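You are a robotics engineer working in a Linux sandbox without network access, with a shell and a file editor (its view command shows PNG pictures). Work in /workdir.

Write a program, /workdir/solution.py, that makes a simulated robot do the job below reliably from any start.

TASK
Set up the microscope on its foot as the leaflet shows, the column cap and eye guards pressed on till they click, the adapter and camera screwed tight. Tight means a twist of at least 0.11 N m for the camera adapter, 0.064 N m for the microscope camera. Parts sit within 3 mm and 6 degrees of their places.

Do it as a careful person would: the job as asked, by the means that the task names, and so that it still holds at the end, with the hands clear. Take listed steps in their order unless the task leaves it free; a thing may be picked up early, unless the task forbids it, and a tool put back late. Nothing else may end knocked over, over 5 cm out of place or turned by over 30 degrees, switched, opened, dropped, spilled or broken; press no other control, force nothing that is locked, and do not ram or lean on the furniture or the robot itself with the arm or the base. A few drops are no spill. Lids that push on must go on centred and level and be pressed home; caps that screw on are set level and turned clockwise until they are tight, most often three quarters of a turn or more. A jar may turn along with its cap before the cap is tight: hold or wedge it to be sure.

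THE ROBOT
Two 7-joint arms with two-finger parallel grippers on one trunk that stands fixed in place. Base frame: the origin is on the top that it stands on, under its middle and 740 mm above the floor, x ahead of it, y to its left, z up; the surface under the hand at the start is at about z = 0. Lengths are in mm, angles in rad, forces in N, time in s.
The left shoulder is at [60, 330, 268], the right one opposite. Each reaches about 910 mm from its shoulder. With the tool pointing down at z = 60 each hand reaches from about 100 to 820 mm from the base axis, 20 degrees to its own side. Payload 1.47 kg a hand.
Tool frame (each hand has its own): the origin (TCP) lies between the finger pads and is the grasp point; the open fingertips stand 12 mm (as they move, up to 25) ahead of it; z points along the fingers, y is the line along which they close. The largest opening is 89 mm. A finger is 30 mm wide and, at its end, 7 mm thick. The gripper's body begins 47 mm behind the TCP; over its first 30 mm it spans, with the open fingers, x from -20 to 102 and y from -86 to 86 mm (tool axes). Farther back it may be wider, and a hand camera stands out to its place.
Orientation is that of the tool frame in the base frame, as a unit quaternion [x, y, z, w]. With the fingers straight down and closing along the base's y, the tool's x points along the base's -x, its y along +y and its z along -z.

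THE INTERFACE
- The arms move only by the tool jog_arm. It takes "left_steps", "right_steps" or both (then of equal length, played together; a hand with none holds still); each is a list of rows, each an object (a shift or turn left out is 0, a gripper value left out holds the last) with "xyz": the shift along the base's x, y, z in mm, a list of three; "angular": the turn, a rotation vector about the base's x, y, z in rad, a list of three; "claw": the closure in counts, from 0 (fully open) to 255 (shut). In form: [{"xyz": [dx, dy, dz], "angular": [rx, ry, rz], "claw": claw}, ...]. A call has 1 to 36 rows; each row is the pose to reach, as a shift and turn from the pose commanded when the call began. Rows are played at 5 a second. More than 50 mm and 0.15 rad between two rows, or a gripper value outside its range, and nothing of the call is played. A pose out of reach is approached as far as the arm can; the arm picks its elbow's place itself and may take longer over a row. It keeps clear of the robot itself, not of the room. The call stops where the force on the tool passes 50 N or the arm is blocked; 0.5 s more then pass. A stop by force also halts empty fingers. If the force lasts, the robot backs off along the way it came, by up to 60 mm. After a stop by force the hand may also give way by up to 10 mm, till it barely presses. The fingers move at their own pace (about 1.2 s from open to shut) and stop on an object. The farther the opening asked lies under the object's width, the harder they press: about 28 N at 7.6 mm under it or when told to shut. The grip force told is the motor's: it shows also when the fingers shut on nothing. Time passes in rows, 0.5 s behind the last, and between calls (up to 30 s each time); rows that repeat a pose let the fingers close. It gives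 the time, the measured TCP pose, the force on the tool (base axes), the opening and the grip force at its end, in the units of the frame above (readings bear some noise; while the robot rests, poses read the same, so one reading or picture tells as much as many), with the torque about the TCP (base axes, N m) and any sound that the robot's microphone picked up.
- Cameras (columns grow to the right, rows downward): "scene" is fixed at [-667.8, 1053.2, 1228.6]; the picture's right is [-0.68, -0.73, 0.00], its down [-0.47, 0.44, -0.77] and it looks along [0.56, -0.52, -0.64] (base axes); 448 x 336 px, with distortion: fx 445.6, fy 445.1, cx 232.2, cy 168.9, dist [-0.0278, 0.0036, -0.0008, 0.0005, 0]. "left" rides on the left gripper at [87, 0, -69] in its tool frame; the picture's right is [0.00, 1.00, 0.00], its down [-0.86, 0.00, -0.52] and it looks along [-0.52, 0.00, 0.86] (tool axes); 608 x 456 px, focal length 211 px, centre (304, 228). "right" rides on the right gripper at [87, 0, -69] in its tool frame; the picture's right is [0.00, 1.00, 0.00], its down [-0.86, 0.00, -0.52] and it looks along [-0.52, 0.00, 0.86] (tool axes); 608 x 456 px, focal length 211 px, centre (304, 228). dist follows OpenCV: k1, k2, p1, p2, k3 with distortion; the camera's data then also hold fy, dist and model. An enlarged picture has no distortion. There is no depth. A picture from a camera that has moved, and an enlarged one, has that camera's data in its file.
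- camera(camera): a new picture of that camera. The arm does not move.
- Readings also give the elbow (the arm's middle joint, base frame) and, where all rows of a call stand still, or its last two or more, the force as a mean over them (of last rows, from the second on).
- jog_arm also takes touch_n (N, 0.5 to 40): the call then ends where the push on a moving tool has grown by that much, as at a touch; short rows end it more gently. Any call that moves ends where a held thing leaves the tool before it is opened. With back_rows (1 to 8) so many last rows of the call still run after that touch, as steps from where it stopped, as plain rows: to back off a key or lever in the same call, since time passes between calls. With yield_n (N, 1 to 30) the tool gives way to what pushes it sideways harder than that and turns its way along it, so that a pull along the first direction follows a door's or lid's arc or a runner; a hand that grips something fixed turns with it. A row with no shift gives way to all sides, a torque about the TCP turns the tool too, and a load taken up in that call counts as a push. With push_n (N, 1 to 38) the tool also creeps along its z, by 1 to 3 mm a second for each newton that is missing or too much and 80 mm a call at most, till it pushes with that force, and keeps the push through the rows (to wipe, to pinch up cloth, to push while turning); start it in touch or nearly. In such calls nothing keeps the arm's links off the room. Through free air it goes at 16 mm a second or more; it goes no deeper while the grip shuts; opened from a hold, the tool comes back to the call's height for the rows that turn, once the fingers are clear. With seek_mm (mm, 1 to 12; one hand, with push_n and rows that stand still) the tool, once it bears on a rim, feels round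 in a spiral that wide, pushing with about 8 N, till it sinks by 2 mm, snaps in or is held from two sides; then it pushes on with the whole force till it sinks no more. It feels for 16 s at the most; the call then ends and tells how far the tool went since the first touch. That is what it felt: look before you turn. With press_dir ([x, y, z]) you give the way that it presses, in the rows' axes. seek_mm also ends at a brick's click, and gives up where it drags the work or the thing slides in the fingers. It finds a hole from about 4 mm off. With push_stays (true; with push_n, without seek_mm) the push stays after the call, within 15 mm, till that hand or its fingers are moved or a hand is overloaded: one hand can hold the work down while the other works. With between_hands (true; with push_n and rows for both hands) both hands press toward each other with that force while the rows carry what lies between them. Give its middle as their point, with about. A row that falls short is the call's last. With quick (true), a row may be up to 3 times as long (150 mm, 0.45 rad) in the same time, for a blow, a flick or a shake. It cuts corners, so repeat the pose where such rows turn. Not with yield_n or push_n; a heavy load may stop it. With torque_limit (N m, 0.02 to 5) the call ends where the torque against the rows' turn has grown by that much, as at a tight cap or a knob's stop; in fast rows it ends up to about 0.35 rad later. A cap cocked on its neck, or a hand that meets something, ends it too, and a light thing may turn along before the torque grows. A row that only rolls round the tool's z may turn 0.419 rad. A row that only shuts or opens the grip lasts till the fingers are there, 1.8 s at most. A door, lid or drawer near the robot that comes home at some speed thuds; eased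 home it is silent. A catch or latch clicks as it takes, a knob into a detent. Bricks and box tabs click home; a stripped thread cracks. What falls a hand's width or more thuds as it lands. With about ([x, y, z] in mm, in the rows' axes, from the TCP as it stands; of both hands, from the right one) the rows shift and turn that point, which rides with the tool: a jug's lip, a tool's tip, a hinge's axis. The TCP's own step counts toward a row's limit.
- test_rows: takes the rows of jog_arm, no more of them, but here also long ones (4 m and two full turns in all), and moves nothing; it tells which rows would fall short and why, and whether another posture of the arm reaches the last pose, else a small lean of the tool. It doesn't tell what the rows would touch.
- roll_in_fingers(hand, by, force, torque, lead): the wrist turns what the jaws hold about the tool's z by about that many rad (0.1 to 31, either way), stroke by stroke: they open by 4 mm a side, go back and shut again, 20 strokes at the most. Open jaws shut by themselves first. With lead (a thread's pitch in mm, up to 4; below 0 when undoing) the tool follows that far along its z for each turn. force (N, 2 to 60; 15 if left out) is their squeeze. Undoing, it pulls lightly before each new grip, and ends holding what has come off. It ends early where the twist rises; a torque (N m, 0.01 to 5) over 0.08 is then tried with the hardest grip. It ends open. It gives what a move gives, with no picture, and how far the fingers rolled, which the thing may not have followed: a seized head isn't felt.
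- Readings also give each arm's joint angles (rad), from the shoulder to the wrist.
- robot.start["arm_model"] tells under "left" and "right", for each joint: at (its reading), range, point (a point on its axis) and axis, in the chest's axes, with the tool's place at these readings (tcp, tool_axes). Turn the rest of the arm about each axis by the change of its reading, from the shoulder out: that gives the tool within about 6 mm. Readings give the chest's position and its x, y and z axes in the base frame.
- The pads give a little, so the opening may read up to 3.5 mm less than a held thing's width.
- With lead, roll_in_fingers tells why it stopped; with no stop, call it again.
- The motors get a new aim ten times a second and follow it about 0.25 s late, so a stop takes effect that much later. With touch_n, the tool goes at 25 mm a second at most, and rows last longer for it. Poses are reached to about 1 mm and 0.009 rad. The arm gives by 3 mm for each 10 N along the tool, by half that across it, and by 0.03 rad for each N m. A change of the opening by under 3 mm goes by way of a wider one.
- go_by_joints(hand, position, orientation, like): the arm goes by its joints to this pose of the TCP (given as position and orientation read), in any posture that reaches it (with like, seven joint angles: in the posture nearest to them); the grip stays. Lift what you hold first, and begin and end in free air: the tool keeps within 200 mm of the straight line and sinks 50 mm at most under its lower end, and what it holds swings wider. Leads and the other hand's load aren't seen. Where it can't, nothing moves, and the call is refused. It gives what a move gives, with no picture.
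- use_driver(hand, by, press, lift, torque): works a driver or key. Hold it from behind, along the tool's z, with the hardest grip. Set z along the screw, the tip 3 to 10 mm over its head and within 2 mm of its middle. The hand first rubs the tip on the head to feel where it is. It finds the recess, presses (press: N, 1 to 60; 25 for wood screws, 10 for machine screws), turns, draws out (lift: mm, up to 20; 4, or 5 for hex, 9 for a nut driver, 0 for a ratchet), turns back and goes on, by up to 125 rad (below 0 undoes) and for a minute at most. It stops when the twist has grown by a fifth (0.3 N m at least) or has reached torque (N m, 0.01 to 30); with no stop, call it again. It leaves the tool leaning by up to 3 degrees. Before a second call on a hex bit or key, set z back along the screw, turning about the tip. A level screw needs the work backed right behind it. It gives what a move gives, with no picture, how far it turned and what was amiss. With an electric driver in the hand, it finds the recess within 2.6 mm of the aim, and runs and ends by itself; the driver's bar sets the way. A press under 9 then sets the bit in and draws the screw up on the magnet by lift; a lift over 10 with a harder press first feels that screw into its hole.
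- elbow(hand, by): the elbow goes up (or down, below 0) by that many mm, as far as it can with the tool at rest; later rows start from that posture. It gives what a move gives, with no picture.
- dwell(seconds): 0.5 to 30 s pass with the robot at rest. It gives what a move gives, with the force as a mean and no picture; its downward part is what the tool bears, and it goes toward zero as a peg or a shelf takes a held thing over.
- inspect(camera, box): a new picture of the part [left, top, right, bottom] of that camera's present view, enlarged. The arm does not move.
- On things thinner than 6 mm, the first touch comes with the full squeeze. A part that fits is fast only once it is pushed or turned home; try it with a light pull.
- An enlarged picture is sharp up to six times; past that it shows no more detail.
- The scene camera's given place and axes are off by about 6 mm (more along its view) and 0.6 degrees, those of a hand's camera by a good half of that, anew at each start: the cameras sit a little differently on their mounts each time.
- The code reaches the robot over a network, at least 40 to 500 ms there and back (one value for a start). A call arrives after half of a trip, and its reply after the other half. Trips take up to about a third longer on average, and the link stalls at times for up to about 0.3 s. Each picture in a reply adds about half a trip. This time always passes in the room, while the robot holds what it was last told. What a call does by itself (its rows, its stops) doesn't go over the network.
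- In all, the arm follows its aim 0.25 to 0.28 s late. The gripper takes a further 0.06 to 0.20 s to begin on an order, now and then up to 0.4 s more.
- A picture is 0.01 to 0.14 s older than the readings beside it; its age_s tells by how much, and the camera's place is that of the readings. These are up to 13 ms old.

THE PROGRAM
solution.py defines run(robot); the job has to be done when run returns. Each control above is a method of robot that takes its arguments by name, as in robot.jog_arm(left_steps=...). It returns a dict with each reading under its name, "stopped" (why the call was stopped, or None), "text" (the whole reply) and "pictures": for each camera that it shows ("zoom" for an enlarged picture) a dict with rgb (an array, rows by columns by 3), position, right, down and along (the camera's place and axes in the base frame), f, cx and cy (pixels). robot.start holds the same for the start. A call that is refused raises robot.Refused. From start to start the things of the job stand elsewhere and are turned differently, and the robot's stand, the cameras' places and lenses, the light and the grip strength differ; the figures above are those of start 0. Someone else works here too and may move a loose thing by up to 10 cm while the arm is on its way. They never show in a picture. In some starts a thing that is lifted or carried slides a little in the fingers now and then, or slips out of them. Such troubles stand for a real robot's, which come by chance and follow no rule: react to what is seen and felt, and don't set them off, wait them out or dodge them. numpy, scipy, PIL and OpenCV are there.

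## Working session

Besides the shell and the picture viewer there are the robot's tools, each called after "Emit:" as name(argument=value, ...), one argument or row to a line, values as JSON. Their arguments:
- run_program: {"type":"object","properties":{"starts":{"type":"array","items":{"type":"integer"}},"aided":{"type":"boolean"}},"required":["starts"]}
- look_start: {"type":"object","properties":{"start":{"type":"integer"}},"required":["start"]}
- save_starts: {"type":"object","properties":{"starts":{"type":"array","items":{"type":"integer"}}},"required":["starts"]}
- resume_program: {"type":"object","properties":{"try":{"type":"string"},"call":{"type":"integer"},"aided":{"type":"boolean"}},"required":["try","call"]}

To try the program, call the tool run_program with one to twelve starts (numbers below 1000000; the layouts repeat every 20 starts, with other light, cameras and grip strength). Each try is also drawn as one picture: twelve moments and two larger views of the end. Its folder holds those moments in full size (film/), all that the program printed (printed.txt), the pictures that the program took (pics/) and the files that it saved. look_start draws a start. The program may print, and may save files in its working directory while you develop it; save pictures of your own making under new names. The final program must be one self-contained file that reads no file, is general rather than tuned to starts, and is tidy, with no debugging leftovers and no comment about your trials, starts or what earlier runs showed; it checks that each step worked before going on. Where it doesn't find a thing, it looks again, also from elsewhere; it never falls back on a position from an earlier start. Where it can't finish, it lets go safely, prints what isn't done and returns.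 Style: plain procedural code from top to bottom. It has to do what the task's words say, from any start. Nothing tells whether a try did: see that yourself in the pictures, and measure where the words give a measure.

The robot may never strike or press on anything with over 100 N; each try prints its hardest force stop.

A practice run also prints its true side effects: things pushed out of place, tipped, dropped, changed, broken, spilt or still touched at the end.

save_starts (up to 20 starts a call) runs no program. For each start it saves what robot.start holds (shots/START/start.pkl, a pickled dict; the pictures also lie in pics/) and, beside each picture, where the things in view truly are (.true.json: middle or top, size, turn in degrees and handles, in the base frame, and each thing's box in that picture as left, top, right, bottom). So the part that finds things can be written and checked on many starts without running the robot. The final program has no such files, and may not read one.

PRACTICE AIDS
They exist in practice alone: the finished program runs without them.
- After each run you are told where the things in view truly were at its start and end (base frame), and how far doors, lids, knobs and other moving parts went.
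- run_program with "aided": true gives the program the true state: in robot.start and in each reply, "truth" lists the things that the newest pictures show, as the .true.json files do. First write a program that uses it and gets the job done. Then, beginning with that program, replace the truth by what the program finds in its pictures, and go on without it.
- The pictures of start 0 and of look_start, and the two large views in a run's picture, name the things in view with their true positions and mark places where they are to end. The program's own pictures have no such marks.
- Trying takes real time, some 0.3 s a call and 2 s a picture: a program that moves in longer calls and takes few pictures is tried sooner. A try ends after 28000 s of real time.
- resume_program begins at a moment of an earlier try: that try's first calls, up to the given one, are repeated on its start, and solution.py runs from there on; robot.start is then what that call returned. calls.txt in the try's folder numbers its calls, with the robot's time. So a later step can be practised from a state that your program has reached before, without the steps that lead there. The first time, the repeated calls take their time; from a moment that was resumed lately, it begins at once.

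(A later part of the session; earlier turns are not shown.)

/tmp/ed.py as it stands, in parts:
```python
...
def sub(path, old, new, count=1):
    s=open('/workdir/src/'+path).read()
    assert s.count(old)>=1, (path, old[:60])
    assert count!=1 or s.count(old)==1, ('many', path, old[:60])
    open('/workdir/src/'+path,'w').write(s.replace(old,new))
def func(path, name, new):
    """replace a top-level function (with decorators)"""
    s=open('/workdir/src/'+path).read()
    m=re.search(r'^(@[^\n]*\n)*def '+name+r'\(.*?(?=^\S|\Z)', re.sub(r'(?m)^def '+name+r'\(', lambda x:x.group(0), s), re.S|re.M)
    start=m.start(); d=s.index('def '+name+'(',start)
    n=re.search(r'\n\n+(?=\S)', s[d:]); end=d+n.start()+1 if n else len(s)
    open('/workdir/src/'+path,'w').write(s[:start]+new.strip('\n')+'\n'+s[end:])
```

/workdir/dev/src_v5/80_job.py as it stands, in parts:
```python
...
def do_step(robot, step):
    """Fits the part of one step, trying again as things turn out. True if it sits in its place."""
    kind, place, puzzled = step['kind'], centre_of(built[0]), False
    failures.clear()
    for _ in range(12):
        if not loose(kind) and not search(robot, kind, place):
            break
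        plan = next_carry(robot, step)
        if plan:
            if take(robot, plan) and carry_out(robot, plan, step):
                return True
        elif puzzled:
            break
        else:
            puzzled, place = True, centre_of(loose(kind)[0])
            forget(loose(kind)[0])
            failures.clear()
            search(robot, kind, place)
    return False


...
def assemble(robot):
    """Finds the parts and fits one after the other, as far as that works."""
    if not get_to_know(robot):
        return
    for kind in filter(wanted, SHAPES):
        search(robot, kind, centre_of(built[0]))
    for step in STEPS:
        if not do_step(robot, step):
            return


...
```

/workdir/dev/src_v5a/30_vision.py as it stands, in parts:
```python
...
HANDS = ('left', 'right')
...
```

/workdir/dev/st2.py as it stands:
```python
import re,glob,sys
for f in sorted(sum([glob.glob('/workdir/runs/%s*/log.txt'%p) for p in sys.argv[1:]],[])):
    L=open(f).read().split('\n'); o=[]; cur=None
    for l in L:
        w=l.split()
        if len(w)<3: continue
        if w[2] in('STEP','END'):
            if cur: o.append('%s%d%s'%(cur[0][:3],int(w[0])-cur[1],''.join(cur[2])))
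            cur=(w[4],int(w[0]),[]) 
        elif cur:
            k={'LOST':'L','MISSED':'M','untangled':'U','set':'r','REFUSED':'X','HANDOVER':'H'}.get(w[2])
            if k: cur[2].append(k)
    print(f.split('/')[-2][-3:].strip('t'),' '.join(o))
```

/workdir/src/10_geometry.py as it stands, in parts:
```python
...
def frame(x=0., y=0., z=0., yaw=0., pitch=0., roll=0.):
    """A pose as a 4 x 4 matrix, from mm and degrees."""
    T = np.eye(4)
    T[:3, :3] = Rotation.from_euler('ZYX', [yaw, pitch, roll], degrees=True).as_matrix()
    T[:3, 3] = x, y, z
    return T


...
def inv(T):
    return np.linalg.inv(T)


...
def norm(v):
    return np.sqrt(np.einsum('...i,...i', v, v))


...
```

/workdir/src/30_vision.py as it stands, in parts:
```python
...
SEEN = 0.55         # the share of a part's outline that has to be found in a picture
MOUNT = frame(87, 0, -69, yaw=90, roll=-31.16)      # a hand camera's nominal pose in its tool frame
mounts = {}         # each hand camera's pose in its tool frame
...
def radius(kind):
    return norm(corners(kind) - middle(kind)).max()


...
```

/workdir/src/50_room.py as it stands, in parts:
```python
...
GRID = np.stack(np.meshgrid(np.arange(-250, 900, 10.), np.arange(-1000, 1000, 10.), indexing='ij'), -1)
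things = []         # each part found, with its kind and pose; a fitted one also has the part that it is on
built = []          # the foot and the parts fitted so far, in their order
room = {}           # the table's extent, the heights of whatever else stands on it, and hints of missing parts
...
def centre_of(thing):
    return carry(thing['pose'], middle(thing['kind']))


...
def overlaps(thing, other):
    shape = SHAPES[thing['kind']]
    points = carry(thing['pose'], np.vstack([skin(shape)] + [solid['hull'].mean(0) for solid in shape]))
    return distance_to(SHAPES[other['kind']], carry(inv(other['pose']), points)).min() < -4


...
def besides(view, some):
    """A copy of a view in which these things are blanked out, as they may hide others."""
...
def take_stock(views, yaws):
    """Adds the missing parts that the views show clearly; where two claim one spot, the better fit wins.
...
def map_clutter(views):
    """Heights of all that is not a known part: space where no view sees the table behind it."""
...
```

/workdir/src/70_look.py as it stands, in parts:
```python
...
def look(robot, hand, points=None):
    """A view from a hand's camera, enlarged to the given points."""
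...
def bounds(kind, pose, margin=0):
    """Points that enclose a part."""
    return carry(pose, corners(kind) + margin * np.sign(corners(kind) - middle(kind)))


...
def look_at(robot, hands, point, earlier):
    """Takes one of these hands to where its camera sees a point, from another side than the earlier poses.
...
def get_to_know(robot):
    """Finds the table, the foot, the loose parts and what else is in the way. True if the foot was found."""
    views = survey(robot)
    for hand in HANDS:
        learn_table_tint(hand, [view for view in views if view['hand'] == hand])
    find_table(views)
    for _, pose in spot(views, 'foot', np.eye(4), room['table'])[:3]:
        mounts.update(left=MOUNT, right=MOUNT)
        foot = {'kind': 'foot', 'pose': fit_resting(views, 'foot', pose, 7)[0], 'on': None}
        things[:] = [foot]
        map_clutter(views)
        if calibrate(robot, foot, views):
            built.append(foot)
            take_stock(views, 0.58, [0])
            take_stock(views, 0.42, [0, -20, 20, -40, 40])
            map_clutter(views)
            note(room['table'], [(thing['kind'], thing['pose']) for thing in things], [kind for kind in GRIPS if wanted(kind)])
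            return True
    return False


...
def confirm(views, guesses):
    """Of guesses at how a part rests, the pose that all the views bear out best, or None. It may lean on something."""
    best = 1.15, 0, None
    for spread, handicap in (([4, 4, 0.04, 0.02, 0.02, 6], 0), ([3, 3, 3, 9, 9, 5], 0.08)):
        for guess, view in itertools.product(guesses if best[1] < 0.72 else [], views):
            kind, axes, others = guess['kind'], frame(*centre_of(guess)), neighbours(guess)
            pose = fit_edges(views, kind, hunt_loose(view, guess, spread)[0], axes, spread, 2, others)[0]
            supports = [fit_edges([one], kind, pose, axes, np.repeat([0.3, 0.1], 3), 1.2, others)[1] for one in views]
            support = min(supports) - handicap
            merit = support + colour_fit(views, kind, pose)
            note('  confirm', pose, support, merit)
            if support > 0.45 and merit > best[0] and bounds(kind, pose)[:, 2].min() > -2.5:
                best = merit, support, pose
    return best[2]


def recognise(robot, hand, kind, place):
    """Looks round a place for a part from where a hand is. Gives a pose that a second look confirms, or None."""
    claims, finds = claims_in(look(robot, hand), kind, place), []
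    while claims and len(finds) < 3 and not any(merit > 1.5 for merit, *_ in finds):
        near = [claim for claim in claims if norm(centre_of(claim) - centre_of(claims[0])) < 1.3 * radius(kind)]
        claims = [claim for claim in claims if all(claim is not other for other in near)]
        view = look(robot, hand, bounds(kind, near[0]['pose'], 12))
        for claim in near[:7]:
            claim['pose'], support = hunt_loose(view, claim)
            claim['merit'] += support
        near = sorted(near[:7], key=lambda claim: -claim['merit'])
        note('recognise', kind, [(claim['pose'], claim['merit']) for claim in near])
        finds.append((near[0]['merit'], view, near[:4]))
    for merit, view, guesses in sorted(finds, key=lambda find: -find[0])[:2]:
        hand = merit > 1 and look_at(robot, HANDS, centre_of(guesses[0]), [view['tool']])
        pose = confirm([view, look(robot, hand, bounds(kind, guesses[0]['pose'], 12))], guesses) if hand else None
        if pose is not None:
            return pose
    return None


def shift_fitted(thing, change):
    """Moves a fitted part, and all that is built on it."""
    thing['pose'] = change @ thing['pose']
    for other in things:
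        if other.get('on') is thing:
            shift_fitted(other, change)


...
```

```bash
cd /workdir/dev && python - <<'E'
from ed import *
sub('70_look.py','''            take_stock(views, 0.58, [0])
            take_stock(views, 0.42, [0, -20, 20, -40, 40])
            map_clutter(views)
''','''            take_stock(views, [0])
            take_stock([besides(view, things) for view in views], [0, -20, 20, -40, 40])
            map_clutter(views)
''')
sub('70_look.py','''    """Of guesses at how a part rests, the pose that all the views bear out best, or None. It may lean on something."""
    best = 1.15, 0, None
''','''    """Of guesses at how a part rests, the pose that all the views bear out best, after its merit; it may lean."""
    best = 0, 0, None
''')
sub('70_look.py','''            if support > 0.45 and merit > best[0] and bounds(kind, pose)[:, 2].min() > -2.5:
                best = merit, support, pose
    return best[2]
''','''            if support > 0.45 and merit > max(best[0], 1.15) and bounds(kind, pose)[:, 2].min() > -2.5:
                best = merit, support, pose
    return best[::2]
''')
sub('70_look.py','''Gives a pose that a second look confirms, or None."""''','''Gives the merit and pose of the best find."""''')
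sub('70_look.py','''    for merit, view, guesses in sorted(finds, key=lambda find: -find[0])[:2]:
        hand = merit > 1 and look_at(robot, HANDS, centre_of(guesses[0]), [view['tool']])
        pose = confirm([view, look(robot, hand, bounds(kind, guesses[0]['pose'], 12))], guesses) if hand else None
        if pose is not None:
            return pose
    return None
''','''    best = 0, None
    for merit, view, guesses in sorted(finds, key=lambda find: -find[0])[:2]:
        hand = merit > 1 and best[0] < SURE and look_at(robot, HANDS, centre_of(guesses[0]), [view['tool']])
        if hand:
            second = look(robot, hand, bounds(kind, guesses[0]['pose'], 12))
            best = max(best, confirm([view, second], guesses), key=lambda find: find[0])
    return best
''')
func('70_look.py','search','''
def search(robot, kind, place=None, hand=None):
    """Looks for a part: at a place, first from where a hand is, then where there are hints and all over the table.

    A doubtful find is taken only if no better one turns up. True if the part was found.
    """
    x0, x1, y0, y1 = np.clip(room['table'], [0, 0, -800, -800], 800)
    grid = itertools.product(np.linspace(x0 + 100, x1 - 140, 3), np.linspace(y0 + 100, y1 - 100, 6))
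    first = [] if place is None else [place[:2]] * 3
    points = first + [centre_of(hint)[:2] for hint in room['hints'] if hint['kind'] == kind][:3]
    points += sorted(map(np.array, grid), key=lambda point: norm(point - (first or [centre_of(built[0])[:2]])[0]))
    earlier, merit, pose = [], 0, None
    for k, point in enumerate(points):
        if k or not hand:
            hand = look_at(robot, HANDS, np.append(point, 0), earlier if k < len(first) else [])
        if hand:
            merit, pose = max((merit, pose), recognise(robot, hand, kind, point), key=lambda find: find[0])
        if merit > SURE:
            break
    if merit and kind == 'foot':
        shift_fitted(built[0], pose @ inv(built[0]['pose']))
    elif merit:
        found = {'kind': kind, 'pose': pose}
        things[:] = [thing for thing in things if 'on' in thing or not overlaps(found, thing)] + [found]
        room['clutter'][norm(GRID - centre_of(found)[:2]) < radius(kind) + 25] = 0
    return merit > 0
''')
sub('30_vision.py',"MOUNT = frame(87","SURE = 1.3          # that share plus the fit of its colours, for a find to be beyond doubt\nMOUNT = frame(87")
sub('80_job.py','''    kind, place, puzzled = step['kind'], centre_of(built[0]), False
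''','''    kind, puzzled = step['kind'], False
''')
sub('80_job.py',"not search(robot, kind, place):","not search(robot, kind):")
sub('80_job.py',"search(robot, kind, centre_of(built[0]))","search(robot, kind)")
E
cd .. && dev/mk.sh && dev/final.sh && python dev/lint.py | grep -v shadow; dev/mk.sh
```

```text
1945 solution.py
unused globals ['run']
```

Emit:
run_program(
  starts=[126,128,133,120,135,122],
)

```text
start 126: the program ran to its end; ended at 2815 s after 1000 calls; force stops 1, the hardest at 50 N; side effects: none; picture: runs/028_start126/film.png
truly, at the start (base frame, mm): microscope foot middle [349.0, -97.0, 39.0], turned -89.0 degrees; board clamp middle [327.0, 221.0, 8.0], turned -115.0 degrees; practice board middle [222.0, 155.0, 14.0], turned -90.0 degrees; spot lamp middle [444.0, 164.0, 34.0], turned -72.0 degrees; spot lamp middle [386.0, 320.0, 34.0], turned -134.0 degrees; microscope column middle [47.0, 217.0, 97.0], turned 42.0 degrees; spacer sleeve middle [521.0, 116.0, 18.0], turned 18.0 degrees; focus bracket middle [392.0, 47.0, 32.0], turned -89.0 degrees; zoom body middle [339.0, -398.0, 48.0], turned 59.0 degrees; prism head middle [392.0, -258.0, 35.0], turned -94.0 degrees; microscope eyepiece middle [216.0, -217.0, 25.0], turned 103.0 degrees; microscope eyepiece middle [226.0, -342.0, 25.0], turned 2.0 degrees; eye guard middle [233.0, -493.0, 7.0], turned 169.0 degrees; eye guard middle [127.0, -178.0, 7.0], turned -164.0 degrees; camera adapter middle [159.0, -92.0, 18.0], turned 73.0 degrees; microscope camera middle [210.0, -430.0, 20.0], turned 0.0 degrees
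truly, at the end (base frame, mm): microscope foot middle [352.0, -95.0, 39.0], turned -87.0 degrees; board clamp middle [337.0, -96.0, 26.0], turned 93.0 degrees; practice board middle [338.0, -97.0, 32.0], turned -87.0 degrees; spot lamp middle [335.0, -39.0, 52.0], turned -87.0 degrees; spot lamp middle [340.0, -153.0, 52.0], turned 92.0 degrees; microscope column middle [432.0, -92.0, 115.0], turned -87.0 degrees; spacer sleeve middle [432.0, -92.0, 96.0], turned -88.0 degrees; focus bracket middle [377.0, -94.0, 145.0], turned -87.0 degrees; zoom body middle [336.0, -97.0, 151.0], turned 91.0 degrees; prism head middle [330.0, -97.0, 219.0], turned -89.0 degrees; microscope eyepiece middle [291.0, -129.0, 248.0], turned 137.0 degrees; microscope eyepiece middle [289.0, -67.0, 248.0], turned -151.0 degrees; column cap middle [431.0, -92.0, 211.0], turned -91.0 degrees; eye guard middle [275.0, -130.0, 269.0], turned -102.0 degrees; eye guard middle [274.0, -67.0, 269.0], turned -141.0 degrees; camera adapter middle [356.0, -96.0, 251.0], turned -21.0 degrees
The microscope is set up.

start 128: the program ran to its end; ended at 2052 s after 701 calls; force stops 0; side effects: none; picture: runs/028_start128/film.png
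truly, at the start (base frame, mm): microscope foot middle [380.0, -237.0, 39.0], turned -79.0 degrees; board clamp middle [122.0, -176.0, 8.0], turned 30.0 degrees; practice board middle [272.0, 55.0, 14.0], turned -90.0 degrees; spot lamp middle [554.0, -47.0, 34.0], turned 32.0 degrees; spot lamp middle [418.0, 60.0, 34.0], turned -107.0 degrees; microscope column middle [361.0, 107.0, 97.0], turned -80.0 degrees; spacer sleeve middle [633.0, 6.0, 18.0], turned -27.0 degrees; focus bracket middle [397.0, -53.0, 32.0], turned -92.0 degrees; zoom body middle [278.0, -473.0, 48.0], turned -90.0 degrees; prism head middle [429.0, -430.0, 35.0], turned 71.0 degrees; microscope eyepiece middle [183.0, -579.0, 25.0], turned 104.0 degrees; microscope eyepiece middle [501.0, -552.0, 25.0], turned 70.0 degrees; column cap middle [254.0, 142.0, 7.0], turned -78.0 degrees; eye guard middle [495.0, -616.0, 7.0], turned 103.0 degrees; eye guard middle [213.0, -256.0, 7.0], turned 167.0 degrees; camera adapter middle [142.0, -263.0, 18.0], turned -106.0 degrees
truly, at the end (base frame, mm): microscope foot middle [379.0, -236.0, 39.0], turned -79.0 degrees; board clamp middle [365.0, -239.0, 26.0], turned 101.0 degrees; practice board middle [365.0, -239.0, 32.0], turned -79.0 degrees; spot lamp middle [354.0, -183.0, 52.0], turned -79.0 degrees; spot lamp middle [376.0, -294.0, 52.0], turned 101.0 degrees; microscope column middle [457.0, -221.0, 115.0], turned 101.0 degrees; spacer sleeve middle [458.0, -221.0, 96.0], turned 101.0 degrees; focus bracket middle [404.0, -231.0, 145.0], turned -79.0 degrees; zoom body middle [364.0, -239.0, 151.0], turned -80.0 degrees; prism head middle [358.0, -241.0, 219.0], turned -79.0 degrees; microscope eyepiece middle [325.0, -279.0,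 248.0], turned 170.0 degrees; microscope eyepiece middle [313.0, -218.0, 248.0], turned -105.0 degrees; column cap middle [456.0, -221.0, 211.0], turned -171.0 degrees; eye guard middle [310.0, -282.0, 269.0], turned -72.0 degrees; eye guard middle [298.0, -221.0, 269.0], turned 64.0 degrees; camera adapter middle [384.0, -235.0, 251.0], turned -31.0 degrees
The microscope is set up.

start 133: the program ran to its end; ended at 1350 s after 563 calls; force stops 0; side effects: none; picture: runs/028_start133/film.png
truly, at the start (base frame, mm): microscope foot middle [359.0, 103.0, 39.0], turned -87.0 degrees; board clamp middle [304.0, 443.0, 8.0], turned 100.0 degrees; practice board middle [222.0, 355.0, 14.0], turned -90.0 degrees; spot lamp middle [247.0, 264.0, 34.0], turned -100.0 degrees; spot lamp middle [465.0, 458.0, 34.0], turned -13.0 degrees; microscope column middle [65.0, 211.0, 97.0], turned 56.0 degrees; focus bracket middle [379.0, 273.0, 32.0], turned -90.0 degrees; zoom body middle [287.0, -326.0, 48.0], turned -102.0 degrees; prism head middle [362.0, -125.0, 35.0], turned 150.0 degrees; microscope eyepiece middle [264.0, -238.0, 25.0], turned -65.0 degrees; microscope eyepiece middle [173.0, -103.0, 25.0], turned -108.0 degrees; column cap middle [565.0, 246.0, 7.0], turned 154.0 degrees; eye guard middle [180.0, 85.0, 7.0], turned 177.0 degrees; camera adapter middle [439.0, -251.0, 18.0], turned -56.0 degrees; microscope camera middle [251.0, -60.0, 20.0], turned 6.0 degrees; lid middle [621.0, 530.0, 116.0], turned -94.0 degrees
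truly, at the end (base frame, mm): microscope foot middle [359.0, 103.0, 39.0], turned -87.0 degrees; board clamp middle [345.0, 103.0, 26.0], turned 93.0 degrees; practice board middle [345.0, 103.0, 32.0], turned -87.0 degrees; spot lamp middle [347.0, 46.0, 52.0], turned 93.0 degrees; spot lamp middle [342.0, 160.0, 52.0], turned -87.0 degrees; microscope column middle [439.0, 107.0, 115.0], turned 93.0 degrees; spacer sleeve middle [439.0, 107.0, 96.0], turned 93.0 degrees; focus bracket middle [385.0, 104.0, 145.0], turned -87.0 degrees; zoom body middle [343.0, 102.0, 151.0], turned -91.0 degrees; prism head middle [336.0, 102.0, 219.0], turned -90.0 degrees; microscope eyepiece middle [297.0, 71.0, 248.0], turned -38.0 degrees; microscope eyepiece middle [297.0, 133.0, 248.0], turned -51.0 degrees; column cap middle [438.0, 107.0, 211.0], turned 136.0 degrees; eye guard middle [281.0, 133.0, 269.0], turned 107.0 degrees; eye guard middle [281.0, 71.0, 269.0], turned -84.0 degrees; camera adapter middle [363.0, 101.0, 251.0], turned -93.0 degrees
The microscope is set up.

start 120: the program ran to its end; ended at 1263 s after 497 calls; force stops 0; side effects: none; picture: runs/028_start120/film.png
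truly, at the start (base frame, mm): microscope foot middle [370.0, 150.0, 39.0], turned -90.0 degrees; board clamp middle [391.0, 311.0, 8.0], turned -48.0 degrees; practice board middle [272.0, 405.0, 14.0], turned -90.0 degrees; spot lamp middle [237.0, 310.0, 34.0], turned 9.0 degrees; spot lamp middle [472.0, 434.0, 34.0], turned 157.0 degrees; microscope column middle [628.0, 376.0, 97.0], turned 4.0 degrees; spacer sleeve middle [378.0, 538.0, 18.0], turned -127.0 degrees; focus bracket middle [575.0, 251.0, 32.0], turned 100.0 degrees; zoom body middle [152.0, 190.0, 48.0], turned 173.0 degrees; prism head middle [443.0, -68.0, 35.0], turned 63.0 degrees; microscope eyepiece middle [225.0, 5.0, 25.0], turned -176.0 degrees; microscope eyepiece middle [452.0, -213.0, 25.0], turned 121.0 degrees; column cap middle [509.0, 363.0, 7.0], turned -41.0 degrees; eye guard middle [175.0, 74.0, 7.0], turned 180.0 degrees; eye guard middle [134.0, -257.0, 7.0], turned -137.0 degrees; camera adapter middle [341.0, -53.0, 18.0], turned -91.0 degrees
truly, at the end (base frame, mm): microscope foot middle [370.0, 150.0, 39.0], turned -90.0 degrees; board clamp middle [355.0, 150.0, 26.0], turned -90.0 degrees; practice board middle [355.0, 150.0, 32.0], turned -90.0 degrees; spot lamp middle [355.0, 93.0, 52.0], turned 90.0 degrees; spot lamp middle [355.0, 207.0, 52.0], turned -90.0 degrees; microscope column middle [449.0, 150.0, 115.0], turned -90.0 degrees; spacer sleeve middle [450.0, 150.0, 96.0], turned 90.0 degrees; focus bracket middle [395.0, 149.0, 145.0], turned -90.0 degrees; zoom body middle [355.0, 150.0, 151.0], turned 90.0 degrees; prism head middle [348.0, 150.0, 219.0], turned -90.0 degrees; microscope eyepiece middle [308.0, 181.0, 248.0], turned -114.0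 degrees; microscope eyepiece middle [309.0, 118.0, 248.0], turned 153.0 degrees; column cap middle [449.0, 150.0, 211.0], turned -169.0 degrees; eye guard middle [293.0, 118.0, 269.0], turned -87.0 degrees; eye guard middle [293.0, 181.0, 269.0], turned 89.0 degrees; camera adapter middle [375.0, 150.0, 251.0], turned 166.0 degrees
The microscope is set up.

start 135: the program ran to its end; ended at 1685 s after 742 calls; force stops 0; side effects: ms eye1 on the floor; picture: runs/028_start135/film.png
truly, at the start (base frame, mm): microscope foot middle [370.0, -250.0, 39.0], turned -90.0 degrees; board clamp middle [313.0, 152.0, 8.0], turned 53.0 degrees; practice board middle [272.0, 5.0, 14.0], turned -90.0 degrees; spot lamp middle [632.0, -132.0, 34.0], turned 159.0 degrees; spot lamp middle [545.0, -173.0, 34.0], turned -28.0 degrees; microscope column middle [638.0, 10.0, 97.0], turned -161.0 degrees; spacer sleeve middle [464.0, 161.0, 18.0], turned 139.0 degrees; focus bracket middle [377.0, -103.0, 32.0], turned -85.0 degrees; zoom body middle [181.0, -359.0, 48.0], turned -37.0 degrees; prism head middle [368.0, -447.0, 35.0], turned -123.0 degrees; microscope eyepiece middle [229.0, -670.0, 25.0], turned 63.0 degrees; microscope eyepiece middle [329.0, -616.0, 25.0], turned 71.0 degrees; column cap middle [415.0, 51.0, 7.0], turned 94.0 degrees; eye guard middle [459.0, -623.0, 7.0], turned -175.0 degrees; eye guard middle [120.0, -518.0, 7.0], turned -144.0 degrees; camera adapter middle [235.0, -505.0, 18.0], turned -153.0 degrees
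truly, at the end (base frame, mm): microscope foot middle [370.0, -250.0, 39.0], turned -90.0 degrees; board clamp middle [355.0, -250.0, 26.0], turned -90.0 degrees; practice board middle [355.0, -250.0, 32.0], turned -90.0 degrees; spot lamp middle [355.0, -307.0, 52.0], turned 90.0 degrees; spot lamp middle [355.0, -193.0, 52.0], turned -90.0 degrees; microscope column middle [449.0, -250.0, 115.0], turned -90.0 degrees; spacer sleeve middle [450.0, -250.0, 96.0], turned -90.0 degrees; focus bracket middle [395.0, -250.0, 145.0], turned -90.0 degrees; zoom body middle [355.0, -249.0, 151.0], turned 90.0 degrees; prism head middle [349.0, -250.0, 219.0], turned -89.0 degrees; microscope eyepiece middle [310.0, -281.0, 248.0], turned 100.0 degrees; column cap middle [449.0, -250.0, 211.0], turned 57.0 degrees; eye guard middle [459.0, -623.0, 7.0], turned -175.0 degrees; eye guard middle [120.0, -518.0, 7.0], turned -144.0 degrees; camera adapter middle [235.0, -505.0, 18.0], turned -153.0 degrees; microscope camera middle [504.0, -561.0, 20.0], turned 6.0 degrees
Not done: eyepiece, guard, guard, adapter, camera

start 122: the program ran to its end; ended at 1271 s after 526 calls; force stops 0; side effects: none; picture: runs/028_start122/film.png
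truly, at the start (base frame, mm): microscope foot middle [177.0, -130.0, 39.0], turned 15.0 degrees; board clamp middle [334.0, -71.0, 8.0], turned 80.0 degrees; practice board middle [222.0, 55.0, 14.0], turned -90.0 degrees; spot lamp middle [393.0, 102.0, 34.0], turned 20.0 degrees; spot lamp middle [409.0, 228.0, 34.0], turned 97.0 degrees; microscope column middle [286.0, 124.0, 97.0], turned -2.0 degrees; spacer sleeve middle [116.0, 194.0, 18.0], turned 169.0 degrees; focus bracket middle [599.0, -10.0, 32.0], turned 102.0 degrees; zoom body middle [503.0, -140.0, 48.0], turned 151.0 degrees; prism head middle [421.0, -433.0, 35.0], turned 92.0 degrees; microscope eyepiece middle [90.0, -444.0, 25.0], turned -53.0 degrees; microscope eyepiece middle [403.0, -329.0, 25.0], turned -172.0 degrees; column cap middle [476.0, 48.0, 7.0], turned 106.0 degrees; eye guard middle [400.0, -597.0, 7.0], turned 120.0 degrees; eye guard middle [226.0, -306.0, 7.0], turned -115.0 degrees; camera adapter middle [337.0, -410.0, 18.0], turned 179.0 degrees
truly, at the end (base frame, mm): microscope foot middle [177.0, -130.0, 39.0], turned 15.0 degrees; board clamp middle [181.0, -144.0, 26.0], turned -165.0 degrees; practice board middle [181.0, -144.0, 32.0], turned 15.0 degrees; spot lamp middle [126.0, -159.0, 52.0], turned 15.0 degrees; spot lamp middle [236.0, -129.0, 52.0], turned -165.0 degrees; microscope column middle [156.0, -53.0, 115.0], turned 15.0 degrees; focus bracket middle [170.0, -105.0, 145.0], turned 15.0 degrees; zoom body middle [181.0, -145.0, 151.0], turned 13.0 degrees; prism head middle [182.0, -152.0, 219.0], turned 13.0 degrees; microscope eyepiece middle [161.0, -197.0, 248.0], turned 32.0 degrees; microscope eyepiece middle [221.0, -183.0, 248.0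], turned 144.0 degrees; column cap middle [156.0, -54.0, 211.0], turned 147.0 degrees; eye guard middle [225.0, -198.0, 269.0], turned 117.0 degrees; eye guard middle [165.0, -212.0, 269.0], turned -151.0 degrees; camera adapter middle [176.0, -126.0, 251.0], turned -177.0 degrees; microscope camera middle [176.0, -126.0, 283.0], turned 12.0 degrees
The microscope is set up.
```

```bash
cd /workdir/dev; python st2.py 028; grep -n "LOST\|MISSED\|untangled\|False stopped\|UNREACH\|HANDOVER" ../runs/028_start126/log.txt | cut -c1-230; python lg.py 028_start135 'STEP 12 ' 1 24 200
```

```text
120 cla18 boa19 lam17 lam15 col18 sle20 bra22 cap20 zoo18 hea20 eye20 eye18 gua19 gua67r ada60 cam62
122 cla25 boa21 lam27 lam22 col18 sle17 bra21 cap18 zoo19 hea23 eye19 eye21 gua20 gua32r ada63 cam92M
126 cla23 boa21 lam21 lam22 col375HrrLHrrrLHr sle58M bra20 cap35r zoo21 hea20 eye22 eye23U gua25 gua44r ada67 cam123LHr
128 cla26 boa16 lam20 lam83r col17 sle23 bra18 cap20 zoo18 hea34r eye20 eye18 gua22 gua38r ada185MUMrU cam79r
133 cla26 boa41r lam22 lam22 col18 sle23 bra24 cap42M zoo19 hea25 eye19 eye22 gua21 gua49r ada62 cam62
135 cla51M boa19 lam16 lam25 col23 sle22 bra61L cap21 zoo18 hea20 eye231L eye180
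9:56 t133 UNREACHABLE left [277.2, 739.7, 215.0][180.0, 0.0, 180.0] left hand would fall short: row 20, 21, 22 (row 20: joint 7 at its end (1 is at the shoulder); short by 1.0 mm and 0.209 rad; another posture of the arm reaches t
92:188 t491 HANDOVER True [0.2, 0.5, 0.5][0.4, -0.1, -0.1] 
127:249 t678 travel right [70.3, -560.7, 171.5][-105.7, 1.4, 179.5] False stopped in row 15 (right hand): the force on the tool passed its limit at 50 N (the readings are from after the stop); the commanded pose is now the measure
128:249 t678 LOST [68.9, -561.4, 82.7][-105.0, -0.4, 0.0] 21.5 heard: thud | stops so far: 1, the hardest at 50 N | stopped in row 15 (right hand): the force on the tool passed its limit at 50 N (the readings are from after the st
350:405 t1238 HANDOVER True [0.0, 1.0, 0.5][-0.2, 0.2, -0.2] stops so far: 1, the hardest at 50 N
391:474 t1436 LOST [50.9, 559.3, 29.0][-134.8, 0.3, 0.2] 25.9 stops so far: 1, the hardest at 50 N | stopped in row 2 (left hand): the force on the tool changed by as much as was asked; the commanded pose now lies on the row's lin
409:504 t1527 HANDOVER True [-0.0, 0.8, -0.1][0.1, -0.2, 0.1] stops so far: 1, the hardest at 50 N
436:553 t1641 MISSED sleeve None [0.78, -0.28, 0.04] 0.0
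566:730 t2044 untangled left [241.0, 619.6, 420.0][89.7, 0.1, -179.9] [-0.99, -0.41, -0.02, 1.88, -0.01, 1.67, 0.56]
597:770 t2137 UNREACHABLE left [125.7, -177.7, 27.1][-163.7, -0.0, 180.0] fall short: row 20, 21, 22, 23, 24, 25, 26, 27, 28, 29, 30 (row 20: the arm would meet the other arm; short by 28.0 mm and 0.105 rad; no clear posture reach
598:772 t2140 UNREACHABLE left [125.7, -177.7, 27.1][-163.7, -0.0, 180.0] fall short: row 20, 21, 22, 23, 24, 25, 26, 27, 28, 29, 30 (row 20: the arm would meet the other arm; short by 28.0 mm and 0.105 rad; no clear posture reach
600:774 t2140 UNREACHABLE left [125.7, -177.7, 27.1][16.3, 0.0, -180.0] uld fall short: row 19, 20, 21, 22, 23, 24, 25, 26, 27, 28 (row 19: the arm would meet the other arm; short by 63.0 mm and 0.0 rad; no clear posture reaches t
601:776 t2144 UNREACHABLE left [125.7, -177.7, 27.1][16.3, 0.0, -180.0] uld fall short: row 19, 20, 21, 22, 23, 24, 25, 26, 27, 28 (row 19: the arm would meet the other arm; short by 63.0 mm and 0.0 rad; no clear posture reaches t
657:890 t2454 travel right [580.4, -20.8, 65.3][-59.9, 15.0, -179.9] False stopped in row 19 (right hand): the held thing left the tool; the commanded pose is now the measured one [-1.32, 0.63, -0.53] [0.18, 0.68, 0.35, 1.62, 0.04
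658:890 t2454 LOST [578.7, -19.6, 34.5][30.0, 0.2, -0.3] 0.0 heard: thud | stops so far: 1, the hardest at 50 N | stopped in row 19 (right hand): the held thing left the tool; the commanded pose is now the measured one
686:926 t2591 HANDOVER True [-0.0, 0.4, -0.6][-0.3, 0.0, 0.5] stops so far: 1, the hardest at 50 N
562 STEP 12 eyepiece 05:19:58 cpu 450 rss 278
569 recognise eyepiece (([374,-220,67][86,0,180] 1.17))
576 confirm [368,-220,67][78,0,180] 0.42 0.66
589 recognise eyepiece (([479,-258,33][-3.1,-11,90] 1.21))
595 confirm [479,-258,33][-3.2,-11,90] 0.03 0.51
602 recognise eyepiece (([563,-317,49][67,0,180] 1.04))
607 confirm [563,-317,49][66,0,180] 0.17 0.6
669 recognise eyepiece (([558,-860,14][89,-11,90] 1.2
676 confirm [629,-856,14][-88,-11,90] 0.13 0.69
715 recognise eyepiece (([307,629,49][136,0,-180] 1.01
721 confirm [306,610,14][139,-11,90] 0.17 0.68
726 recognise eyepiece (([412,594,14][179,-11,90] 1.03
733 confirm [413,594,14][179,-11,90] 0.28 0.8
742 END real 2350 cpu 630 rss 278

15 lines
```

```bash
cd /workdir/dev && python lg.py 028_start135 'STEP 11 ' 1 16 220; python lg.py 028_start126 'STEP 5 ' 1 200 230 | grep -v "recognise\|confirm"; python lg.py 028_start128 'STEP 15 ' 1 200 230 | grep -v "recognise\|confirm" | head -24
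```

```text
331 STEP 11 eyepiece 05:08:18 cpu 228 rss 278
331 PLAN eyepiece 0.49 right [0,0,47][45,0,180] None False
336 seen eyepiece [329,-616,0][-136,0,0] 0.86 (1.12 1.36)
339 gripped [0.43,0.45,-0.6] 29.7 19.5 [0,-0.9,1.1]
342 travel right [280,-281,295][-49,-23,-154] False stopped in row 18 (right hand): the held thing left the tool
342 LOST [367,-451,286][-117,-2.7,14] 0.0 heard: thud | stopped in row 18 (right hand): the held thing left the tool
358 recognise eyepiece (([554,-497,14][170,-11,90] 1.19
365 confirm [556,-526,14][177,-11,90] 0.33 0.84
379 recognise eyepiece (([564,-519,49][-49,0,-180] 1.04))
384 confirm [564,-519,49][-47,0,-180] 0.31 0.64
407 recognise eyepiece (([374,-220,67][-93,0,-180] 1.16))
413 confirm [368,-220,67][-104,0,-180] 0.46 0.7
420 recognise eyepiece (([562,-861,14][90,-11,90] 1.11
427 confirm [629,-870,14][-110,-11,90] 0.07 0.64
442 recognise eyepiece (([480,-261,33][-9.2,-11,90] 1.21
449 confirm [479,-259,33][-3.1,-11,90] 0.03 0.51
33 lines
167 STEP 5 column 05:01:18 cpu 159 rss 282
167 PLAN column 6.82 left [0,18,77][90,-25,0.0] None (36 36 [0,0,193][-90,0,180] [430,94,309][0,0,77])
171 seen column [48,216,194][36,0,-180] 0.84 (1.88 7.93)
174 gripped [0.36,-0.71,0.23] 37.2 20.3 [0,0.5,0.3]
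181 held column [2.1,-0.9,15][-0.6,-1.1,-0.1] 0.62
181 held column [-14,-0.3,1.7][0.3,0.6,-0.1] 0.64
188 HANDOVER True [0.2,0.5,0.5][0.4,-0.1,-0.1] 
201 held column [-8.4,0.2,7.0][0.3,21,-0.6] 0.69
201 held column [-6.5,0.3,7.4][0.2,20,-0.5] 0.67
202 set down column [328,238,9.9][44,0.2,0.1] 9.9 stopped in row 12 (right hand): TOUCH
204 PLAN column 0.13 right [0,0,170][0,0,180] None False
208 seen column [329,238,0.0][45,0,0.0] 0.61 (2.05 0.71)
212 gripped [-0.33,0.21,0.01] 26.2 20.3 [-0.2,0.7,0.5]
217 held column [-1.3,-0.3,-8.9][-0.4,0.5,0.0] 0.85
217 measured foot [-0.2,-1.0,0][-0.1,-0.3,0.2] 0.72
219 aligned [0,-0.53,63] [0.41,0.1,-2.2] [01,03,0.02] 26.2 
220 touch [-1.14,0.47,9.16] [0.2,-0.2,-2.3] [02,07,0.01] 26.2 stopped in row 18 (right hand): TOUCH
221 push [-1.31,0.59,9.26] [-0.49,0.9,5.3] [0.09,0.01,0.03] 26.2 
222 seek [-1.78,-0.55,8.58] [-0.38,-3.11,6.69] [0.23,0.05,-0.29] 26.2 the right tool went since the first touch: [0.2,-0.9,-0.8]
223 held column [0.9,0.3,-20][-0.2,-0.3,0.4] 0.79
226 held column [-0.4,-0.1,3.6][0,1.3,-0.3] 0.81
226 measured foot [0.2,0.8,0.2][-0.3,0,0.1] 0.68
229 aligned [09,-0.22,63] [-0.72,-1.18,-2.8] [08,0.01,0.02] 26.2 
230 touch [0.17,0.66,25] [0.1,-0.3,-1.6] [0.03,0.01,0.03] 26.2 stopped in row 14 (right hand): TOUCH
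231 push [0,0.87,25] [0.08,-0.81,5.4] [0.06,0.04,0.05] 26.2 
232 seek [1.23,09,25] [-0.19,0.51,-2.0] [01,0.02,01] 26.2 the right tool went since the first touch: [0.5,-3.6,-0.4] | stopped in row 7 (right hand): it sank and bears again,or is held from two sides
233 held column [0.1,-0.1,-7.8][0.2,-0.7,0.1] 0.8
236 held column [-0.1,0,0][0,0.4,0.0] 0.78
236 measured foot [-0.1,0.3,-0.4][-0.3,-0.2,-0.1] 0.72
237 aligned [05,0.04,63] [2.59,-0.62,-2.61] [02,-0.2,01] 26.2 
238 touch [09,0.37,33] [1.1,0.3,-2.5] [0.09,0.01,03] 26.2 stopped in row 13 (right hand): TOUCH
239 push [09,0.38,33] [0.3,-1.02,4.9] [0.12,0.04,08] 26.2 
240 seek [0.63,-0.41,32] [-1.78,1.52,1.21] [0.52,0.14,-0.47] 26.2 the right tool went since the first touch: [-0.9,-1.1,-0.8]
241 held column [0.1,0.2,-0.2][-0.5,-0.3,0.4] 0.81
245 held column [-0.2,0,0.1][0,0.5,-0.3] 0.75
246 set down column [329,240,33][0.8,-0.2,-0.1] 33.22 stopped in row 3 (right hand): TOUCH
249 travel right [70,-560,171][-105,1.4,179] False stopped in row 15 (right hand): the force on the tool passed its limit at 50 N (the readings are from after the stop)
249 LOST [68,-561,82][-105,-0.4,0.0] 21.5 heard: thud | stops so far: 1,the hardest at 50 N | stopped in row 15 (right hand): the force on the tool passed its limit at 50 N (the readings are from after the stop)
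292 PLAN column 18 None None None False
386 PLAN column 5.75 right [12,0,92][0,-90,0.0] None (26 36 [0,0,193][90,0,180] [447,-68,183][-104,-43,20])
389 seen column [112,-549,18][-104,-89,-97] 0.58 (1.67 0.4)
392 gripped [0.1,-0.92,0.72] 25.9 19.8 [-0.2,-0.5,-0.2]
399 held column [0.4,0,7.3][0.1,-0.1,0.0] 0.79
405 HANDOVER True [0,1.0,0.5][-0.2,0.2,-0.2] stops so far: 1,the hardest at 50 N
418 held column [-1.1,0.8,-2.2][0.8,0.6,0] 0.73
419 set down column [51,561,9.7][-120,0.2,0.0] 9.72 stops so far: 1,the hardest at 50 N | stopped in row 9 (left hand): TOUCH
421 PLAN column 0.2 left [0,0,170][0,0,180] None False
425 seen column [50,562,0.0][62,0,0.0] 0.75 (2.11 2.24)
427 gripped [0.54,0.07,0.02] 26.1 20.4 [-0.5,0.1,-0.5]
433 held column [0.1,-0.2,-7.4][-0.5,-0.2,-0.1] 0.84
433 measured foot [1.2,0.1,0.6][-0.2,0.1,0.1] 0.78
437 aligned [-0.82,0.3,62] [-0.3,-0.69,-3.6] [01,04,0.03] 26.1 stops so far: 1,the hardest at 50 N
438 touch [0.47,0.39,6.96] [-0.3,-0.69,-2.6] [0.07,0.04,01] 26.1 stops so far: 1,the hardest at 50 N | stopped in row 18 (left hand): TOUCH
439 push [0.98,0.68,6.96] [0.09,-0.21,5.8] [0,0.11,0.01] 26.1 stops so far: 1,the hardest at 50 N
440 seek [4.41,-1.36,6.38] [3.28,-1.64,7.0] [0.3,08,-0.72] 26.5 the left tool went since the first touch: [-0.5,2.3,-0.8] | stops so far: 1,the hardest at 50 N
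441 held column [1.1,0.5,-3.7][0.1,-2.2,0.7] 0.66
441 held column [0.5,0.1,14][0.5,-1.9,0.6] 0.53
444 held column [-0.2,-0.4,0.3][-0.1,0.9,-0.8] 0.83
444 measured foot [-2.8,1.9,-0.5][2.2,0.1,0] 0.82
445 aligned [0.31,0.09,63] [0.2,-0.3,-3.2] [0,0.01,0.01] 25.9 stops so far: 1,the hardest at 50 N
446 touch [-1.07,0.44,58] [0.08,-0.5,-0.9] [07,02,0.07] 25.9 stops so far: 1,the hardest at 50 N | stopped in row 7 (left hand): TOUCH
447 push [-0.89,0.23,36] [0.43,0.39,-2.4] [01,01,0.02] 25.9 stops so far: 1,the hardest at 50 N
448 push [-0.99,0.43,12] [0.26,1.0,-3.0] [0.02,02,02] 25.9 stops so far: 1,the hardest at 50 N
449 push [-0.54,0.42,10] [0.85,-0.66,5.3] [01,-0.11,0.06] 25.9 stops so far: 1,the hardest at 50 N
450 push [-0.69,0.41,10] [0.58,-0.24,4.0] [0.03,07,0.05] 25.9 stops so far: 1,the hardest at 50 N
451 seek [-1.02,1.47,10] [0,-0.29,-3.2] [05,0.03,03] 25.9 the left tool went since the first touch: [-2.1,-0.6,-0.2] | stops so far: 1,the hardest at 50 N | stopped in row 7 (left hand): it sank and bears again,or is held from two
452 held column [1.0,0,-3.2][0,-2.9,0.1] 0.66
452 held column [-0.3,0,16][-0.1,-0.4,-0.2] 0.53
455 held column [-1.0,-0.1,3.7][0,3.6,-0.4] 0.85
455 measured foot [0.2,0.1,0.4][0,-0.1,0.1] 0.72
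459 aligned [0.34,-0.61,63] [0.32,0.29,-3.1] [02,0.01,01] 25.9 stops so far: 1,the hardest at 50 N
460 touch [0.32,0.25,9.57] [0.4,01,-2.0] [03,02,0.03] 25.9 stops so far: 1,the hardest at 50 N | stopped in row 17 (left hand): TOUCH
461 push [0.18,0.54,9.57] [-0.53,-0.49,6.1] [0.01,0.09,04] 25.9 stops so far: 1,the hardest at 50 N
462 seek [-0.22,-0.4,8.59] [0.32,-1.53,5.7] [03,0.01,0.79] 26.7 the left tool went since the first touch: [-0.3,3.1,-0.9] | stops so far: 1,the hardest at 50 N
463 held column [1.7,-0.1,-18][0.1,-1.7,0.5] 0.77
467 held column [0.1,0.3,0][0.1,0.1,-0.3] 0.84
468 set down column [482,269,29][-0.3,-0.4,0] 29.56 stops so far: 1,the hardest at 50 N | stopped in row 3 (left hand): TOUCH
472 held column [0.1,0,0.3][0,-0.3,-0.1] 0.84
473 set down column [51,558,29][-134,0.4,0.3] 28.97 stops so far: 1,the hardest at 50 N | stopped in row 2 (left hand): TOUCH
474 LOST [50,559,29][-134,0.3,0.2] 25.9 stops so far: 1,the hardest at 50 N | stopped in row 2 (left hand): TOUCH
483 PLAN column 6.94 left [0,18,77][90,-25,0.0] None (36 36 [0,0,193][-90,0,180] [430,94,309][0,0,77])
487 seen column [49,557,194][-140,0,180] 0.93 (1.16 5.76)
490 gripped [-0.18,0.92,0.43] 37.1 20.2 [0.1,0.4,-0.7]
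498 held column [-2.2,-1.7,9.4][-0.4,-0.4,-0.4] 0.7
504 HANDOVER True [0,0.8,-0.1][0.1,-0.2,0.1] stops so far: 1,the hardest at 50 N
517 held column [-8.0,0.7,7.0][0,5.9,0.0] 0.79
518 set down column [69,-561,1.6][60,0.2,0.2] 1.53 stops so far: 1,the hardest at 50 N | stopped in row 12 (right hand): TOUCH
520 PLAN column 0.2 right [0,0,170][0,0,180] None False
524 seen column [70,-560,0.0][-120,0,0] 0.7 (0.42 0.56)
526 gripped [0.08,0.36,-0.18] 25.7 19.9 [-0.3,0.7,0.1]
531 held column [0.7,0.4,-0.4][0.1,0,0.0] 0.84
531 measured foot [-1.0,0.4,0.1][-0.1,0,0.1] 0.73
535 aligned [0.28,-0.2,63] [-0.19,0.11,-3.0] [02,0.03,0.02] 25.7 stops so far: 1,the hardest at 50 N
536 touch [-0.58,0.91,56] [-1.06,-1.45,-2.8] [04,0.01,01] 25.7 stops so far: 1,the hardest at 50 N | stopped in row 8 (right hand): TOUCH
537 push [03,0.73,35] [-0.61,-0.27,-1.9] [0.03,0.01,01] 25.7 stops so far: 1,the hardest at 50 N
538 push [0.22,0.94,11] [-0.5,07,-3.8] [0.05,0.01,03] 25.7 stops so far: 1,the hardest at 50 N
539 push [0.14,0.96,-0.11] [1.13,-1.46,4.9] [-0.12,03,0.01] 25.7 stops so far: 1,the hardest at 50 N
539 RELEASE [432,-91,18][-87,0,0.1] 25.7 stops so far: 1,the hardest at 50 N
542 measured foot [-0.2,0,0][0,-0.3,-0.3] 0.77
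542 seated column [-0.6,0.2,1.1][0.3,0.2,0.2] 0.87
123 lines
437 STEP 15 adapter 05:15:55 cpu 283 rss 281
437 PLAN adapter 8.2 left [0,3.3,27][-90,-60,-180] (adapter [320,0,0.1][135,0,0.0]) False
441 UNREACHABLE left [144,-260,27][-142,-60,180] left hand would fall short: row 18,19,20,21,22,23,24,25,26,27,28 (row 18: the arm would meet the other arm; short by 7.0 mm and 0.017 rad; another posture of the arm reaches the las
443 UNREACHABLE left [144,-260,27][-142,-60,180] left hand would fall short: row 18,19,20,21,22,23,24,25,26,27,28 (row 18: the arm would meet the other arm; short by 7.0 mm and 0.017 rad; another posture of the arm reaches the las
443 PLAN adapter 11.27 right [0,3.7,30][-90,30,-180] (adapter [320,130,0.0][75,0,0.0]) False
448 seen adapter [141,-263,0][146,0,0] 0.73 (1.04 3.31)
449 MISSED adapter None [-0.12,-0.27,74] 45.9
451 PLAN adapter 11.7 left [0,3.3,27][-90,-60,-180] (adapter [320,0,0.1][135,0,0.0]) False
455 UNREACHABLE left [143,-261,27][-142,-60,180] left hand would fall short: row 19,20,21,22,23,24,25,26,27,28 (row 19: the arm would meet the other arm; short by 23.0 mm and 0.07 rad; another posture of the arm reaches the last p
457 UNREACHABLE left [143,-261,27][-142,-60,180] left hand would fall short: row 19,20,21,22,23,24,25,26,27,28 (row 19: the arm would meet the other arm; short by 23.0 mm and 0.07 rad; another posture of the arm reaches the last p
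457 PLAN adapter 15.05 left [0,3.3,27][-90,-60,-180] (adapter [320,0,0.1][135,0,0.0]) False
459 UNREACHABLE left [143,-261,27][-142,-60,180] left hand would fall short: row 19,20,21,22,23,24,25,26,27,28 (row 19: the arm would meet the other arm; short by 23.0 mm and 0.07 rad; another posture of the arm reaches the last p
461 UNREACHABLE left [143,-261,27][-142,-60,180] left hand would fall short: row 19,20,21,22,23,24,25,26,27,28 (row 19: the arm would meet the other arm; short by 23.0 mm and 0.07 rad; another posture of the arm reaches the last p
461 PLAN adapter 15.08 right [0,3.7,30][-90,30,-180] (adapter [320,130,0.0][75,0,0.0]) False
465 travel right [138,-266,105][53,30,-180] False stopped in row 15 (right hand): the arm was blocked (forearm on something outside)
468 untangled right [240,-620,419][-90,0.1,-179] [-0.98,-0.41,02,1.89,01,1.66,0.56]
471 seen adapter [141,-263,0][144,0,0] 0.74 (0.35 1.05)
472 MISSED adapter None [0.11,0.72,73] 45.8
474 PLAN adapter 17.78 right [0,3.7,30][-90,30,-180] (adapter [320,130,0.0][75,0,0.0]) False
476 UNREACHABLE right [139,-266,30][53,30,-180] right hand would fall short: row 8,9,10,11,12,13,14 (row 8: the arm would meet the robot's body; short by 5.0 mm and 0.0 rad; another posture of the arm reaches the last pose)
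480 UNREACHABLE right [139,-266,30][53,30,-180] right hand would fall short: row 19,20,21,22,23,24,25 (row 19: the arm would meet the robot's body; short by 9.0 mm and 0.0 rad; another posture of the arm reaches the last pose)
480 PLAN adapter 18 None None None False
531 PLAN adapter 8.87 left [0,3.3,27][-90,-60,-180] (adapter [320,0,0.1][135,0,0.0]) False
540 seen adapter [142,-263,0.1][-47,0,0] 0.74 (0.68 3.86)
```

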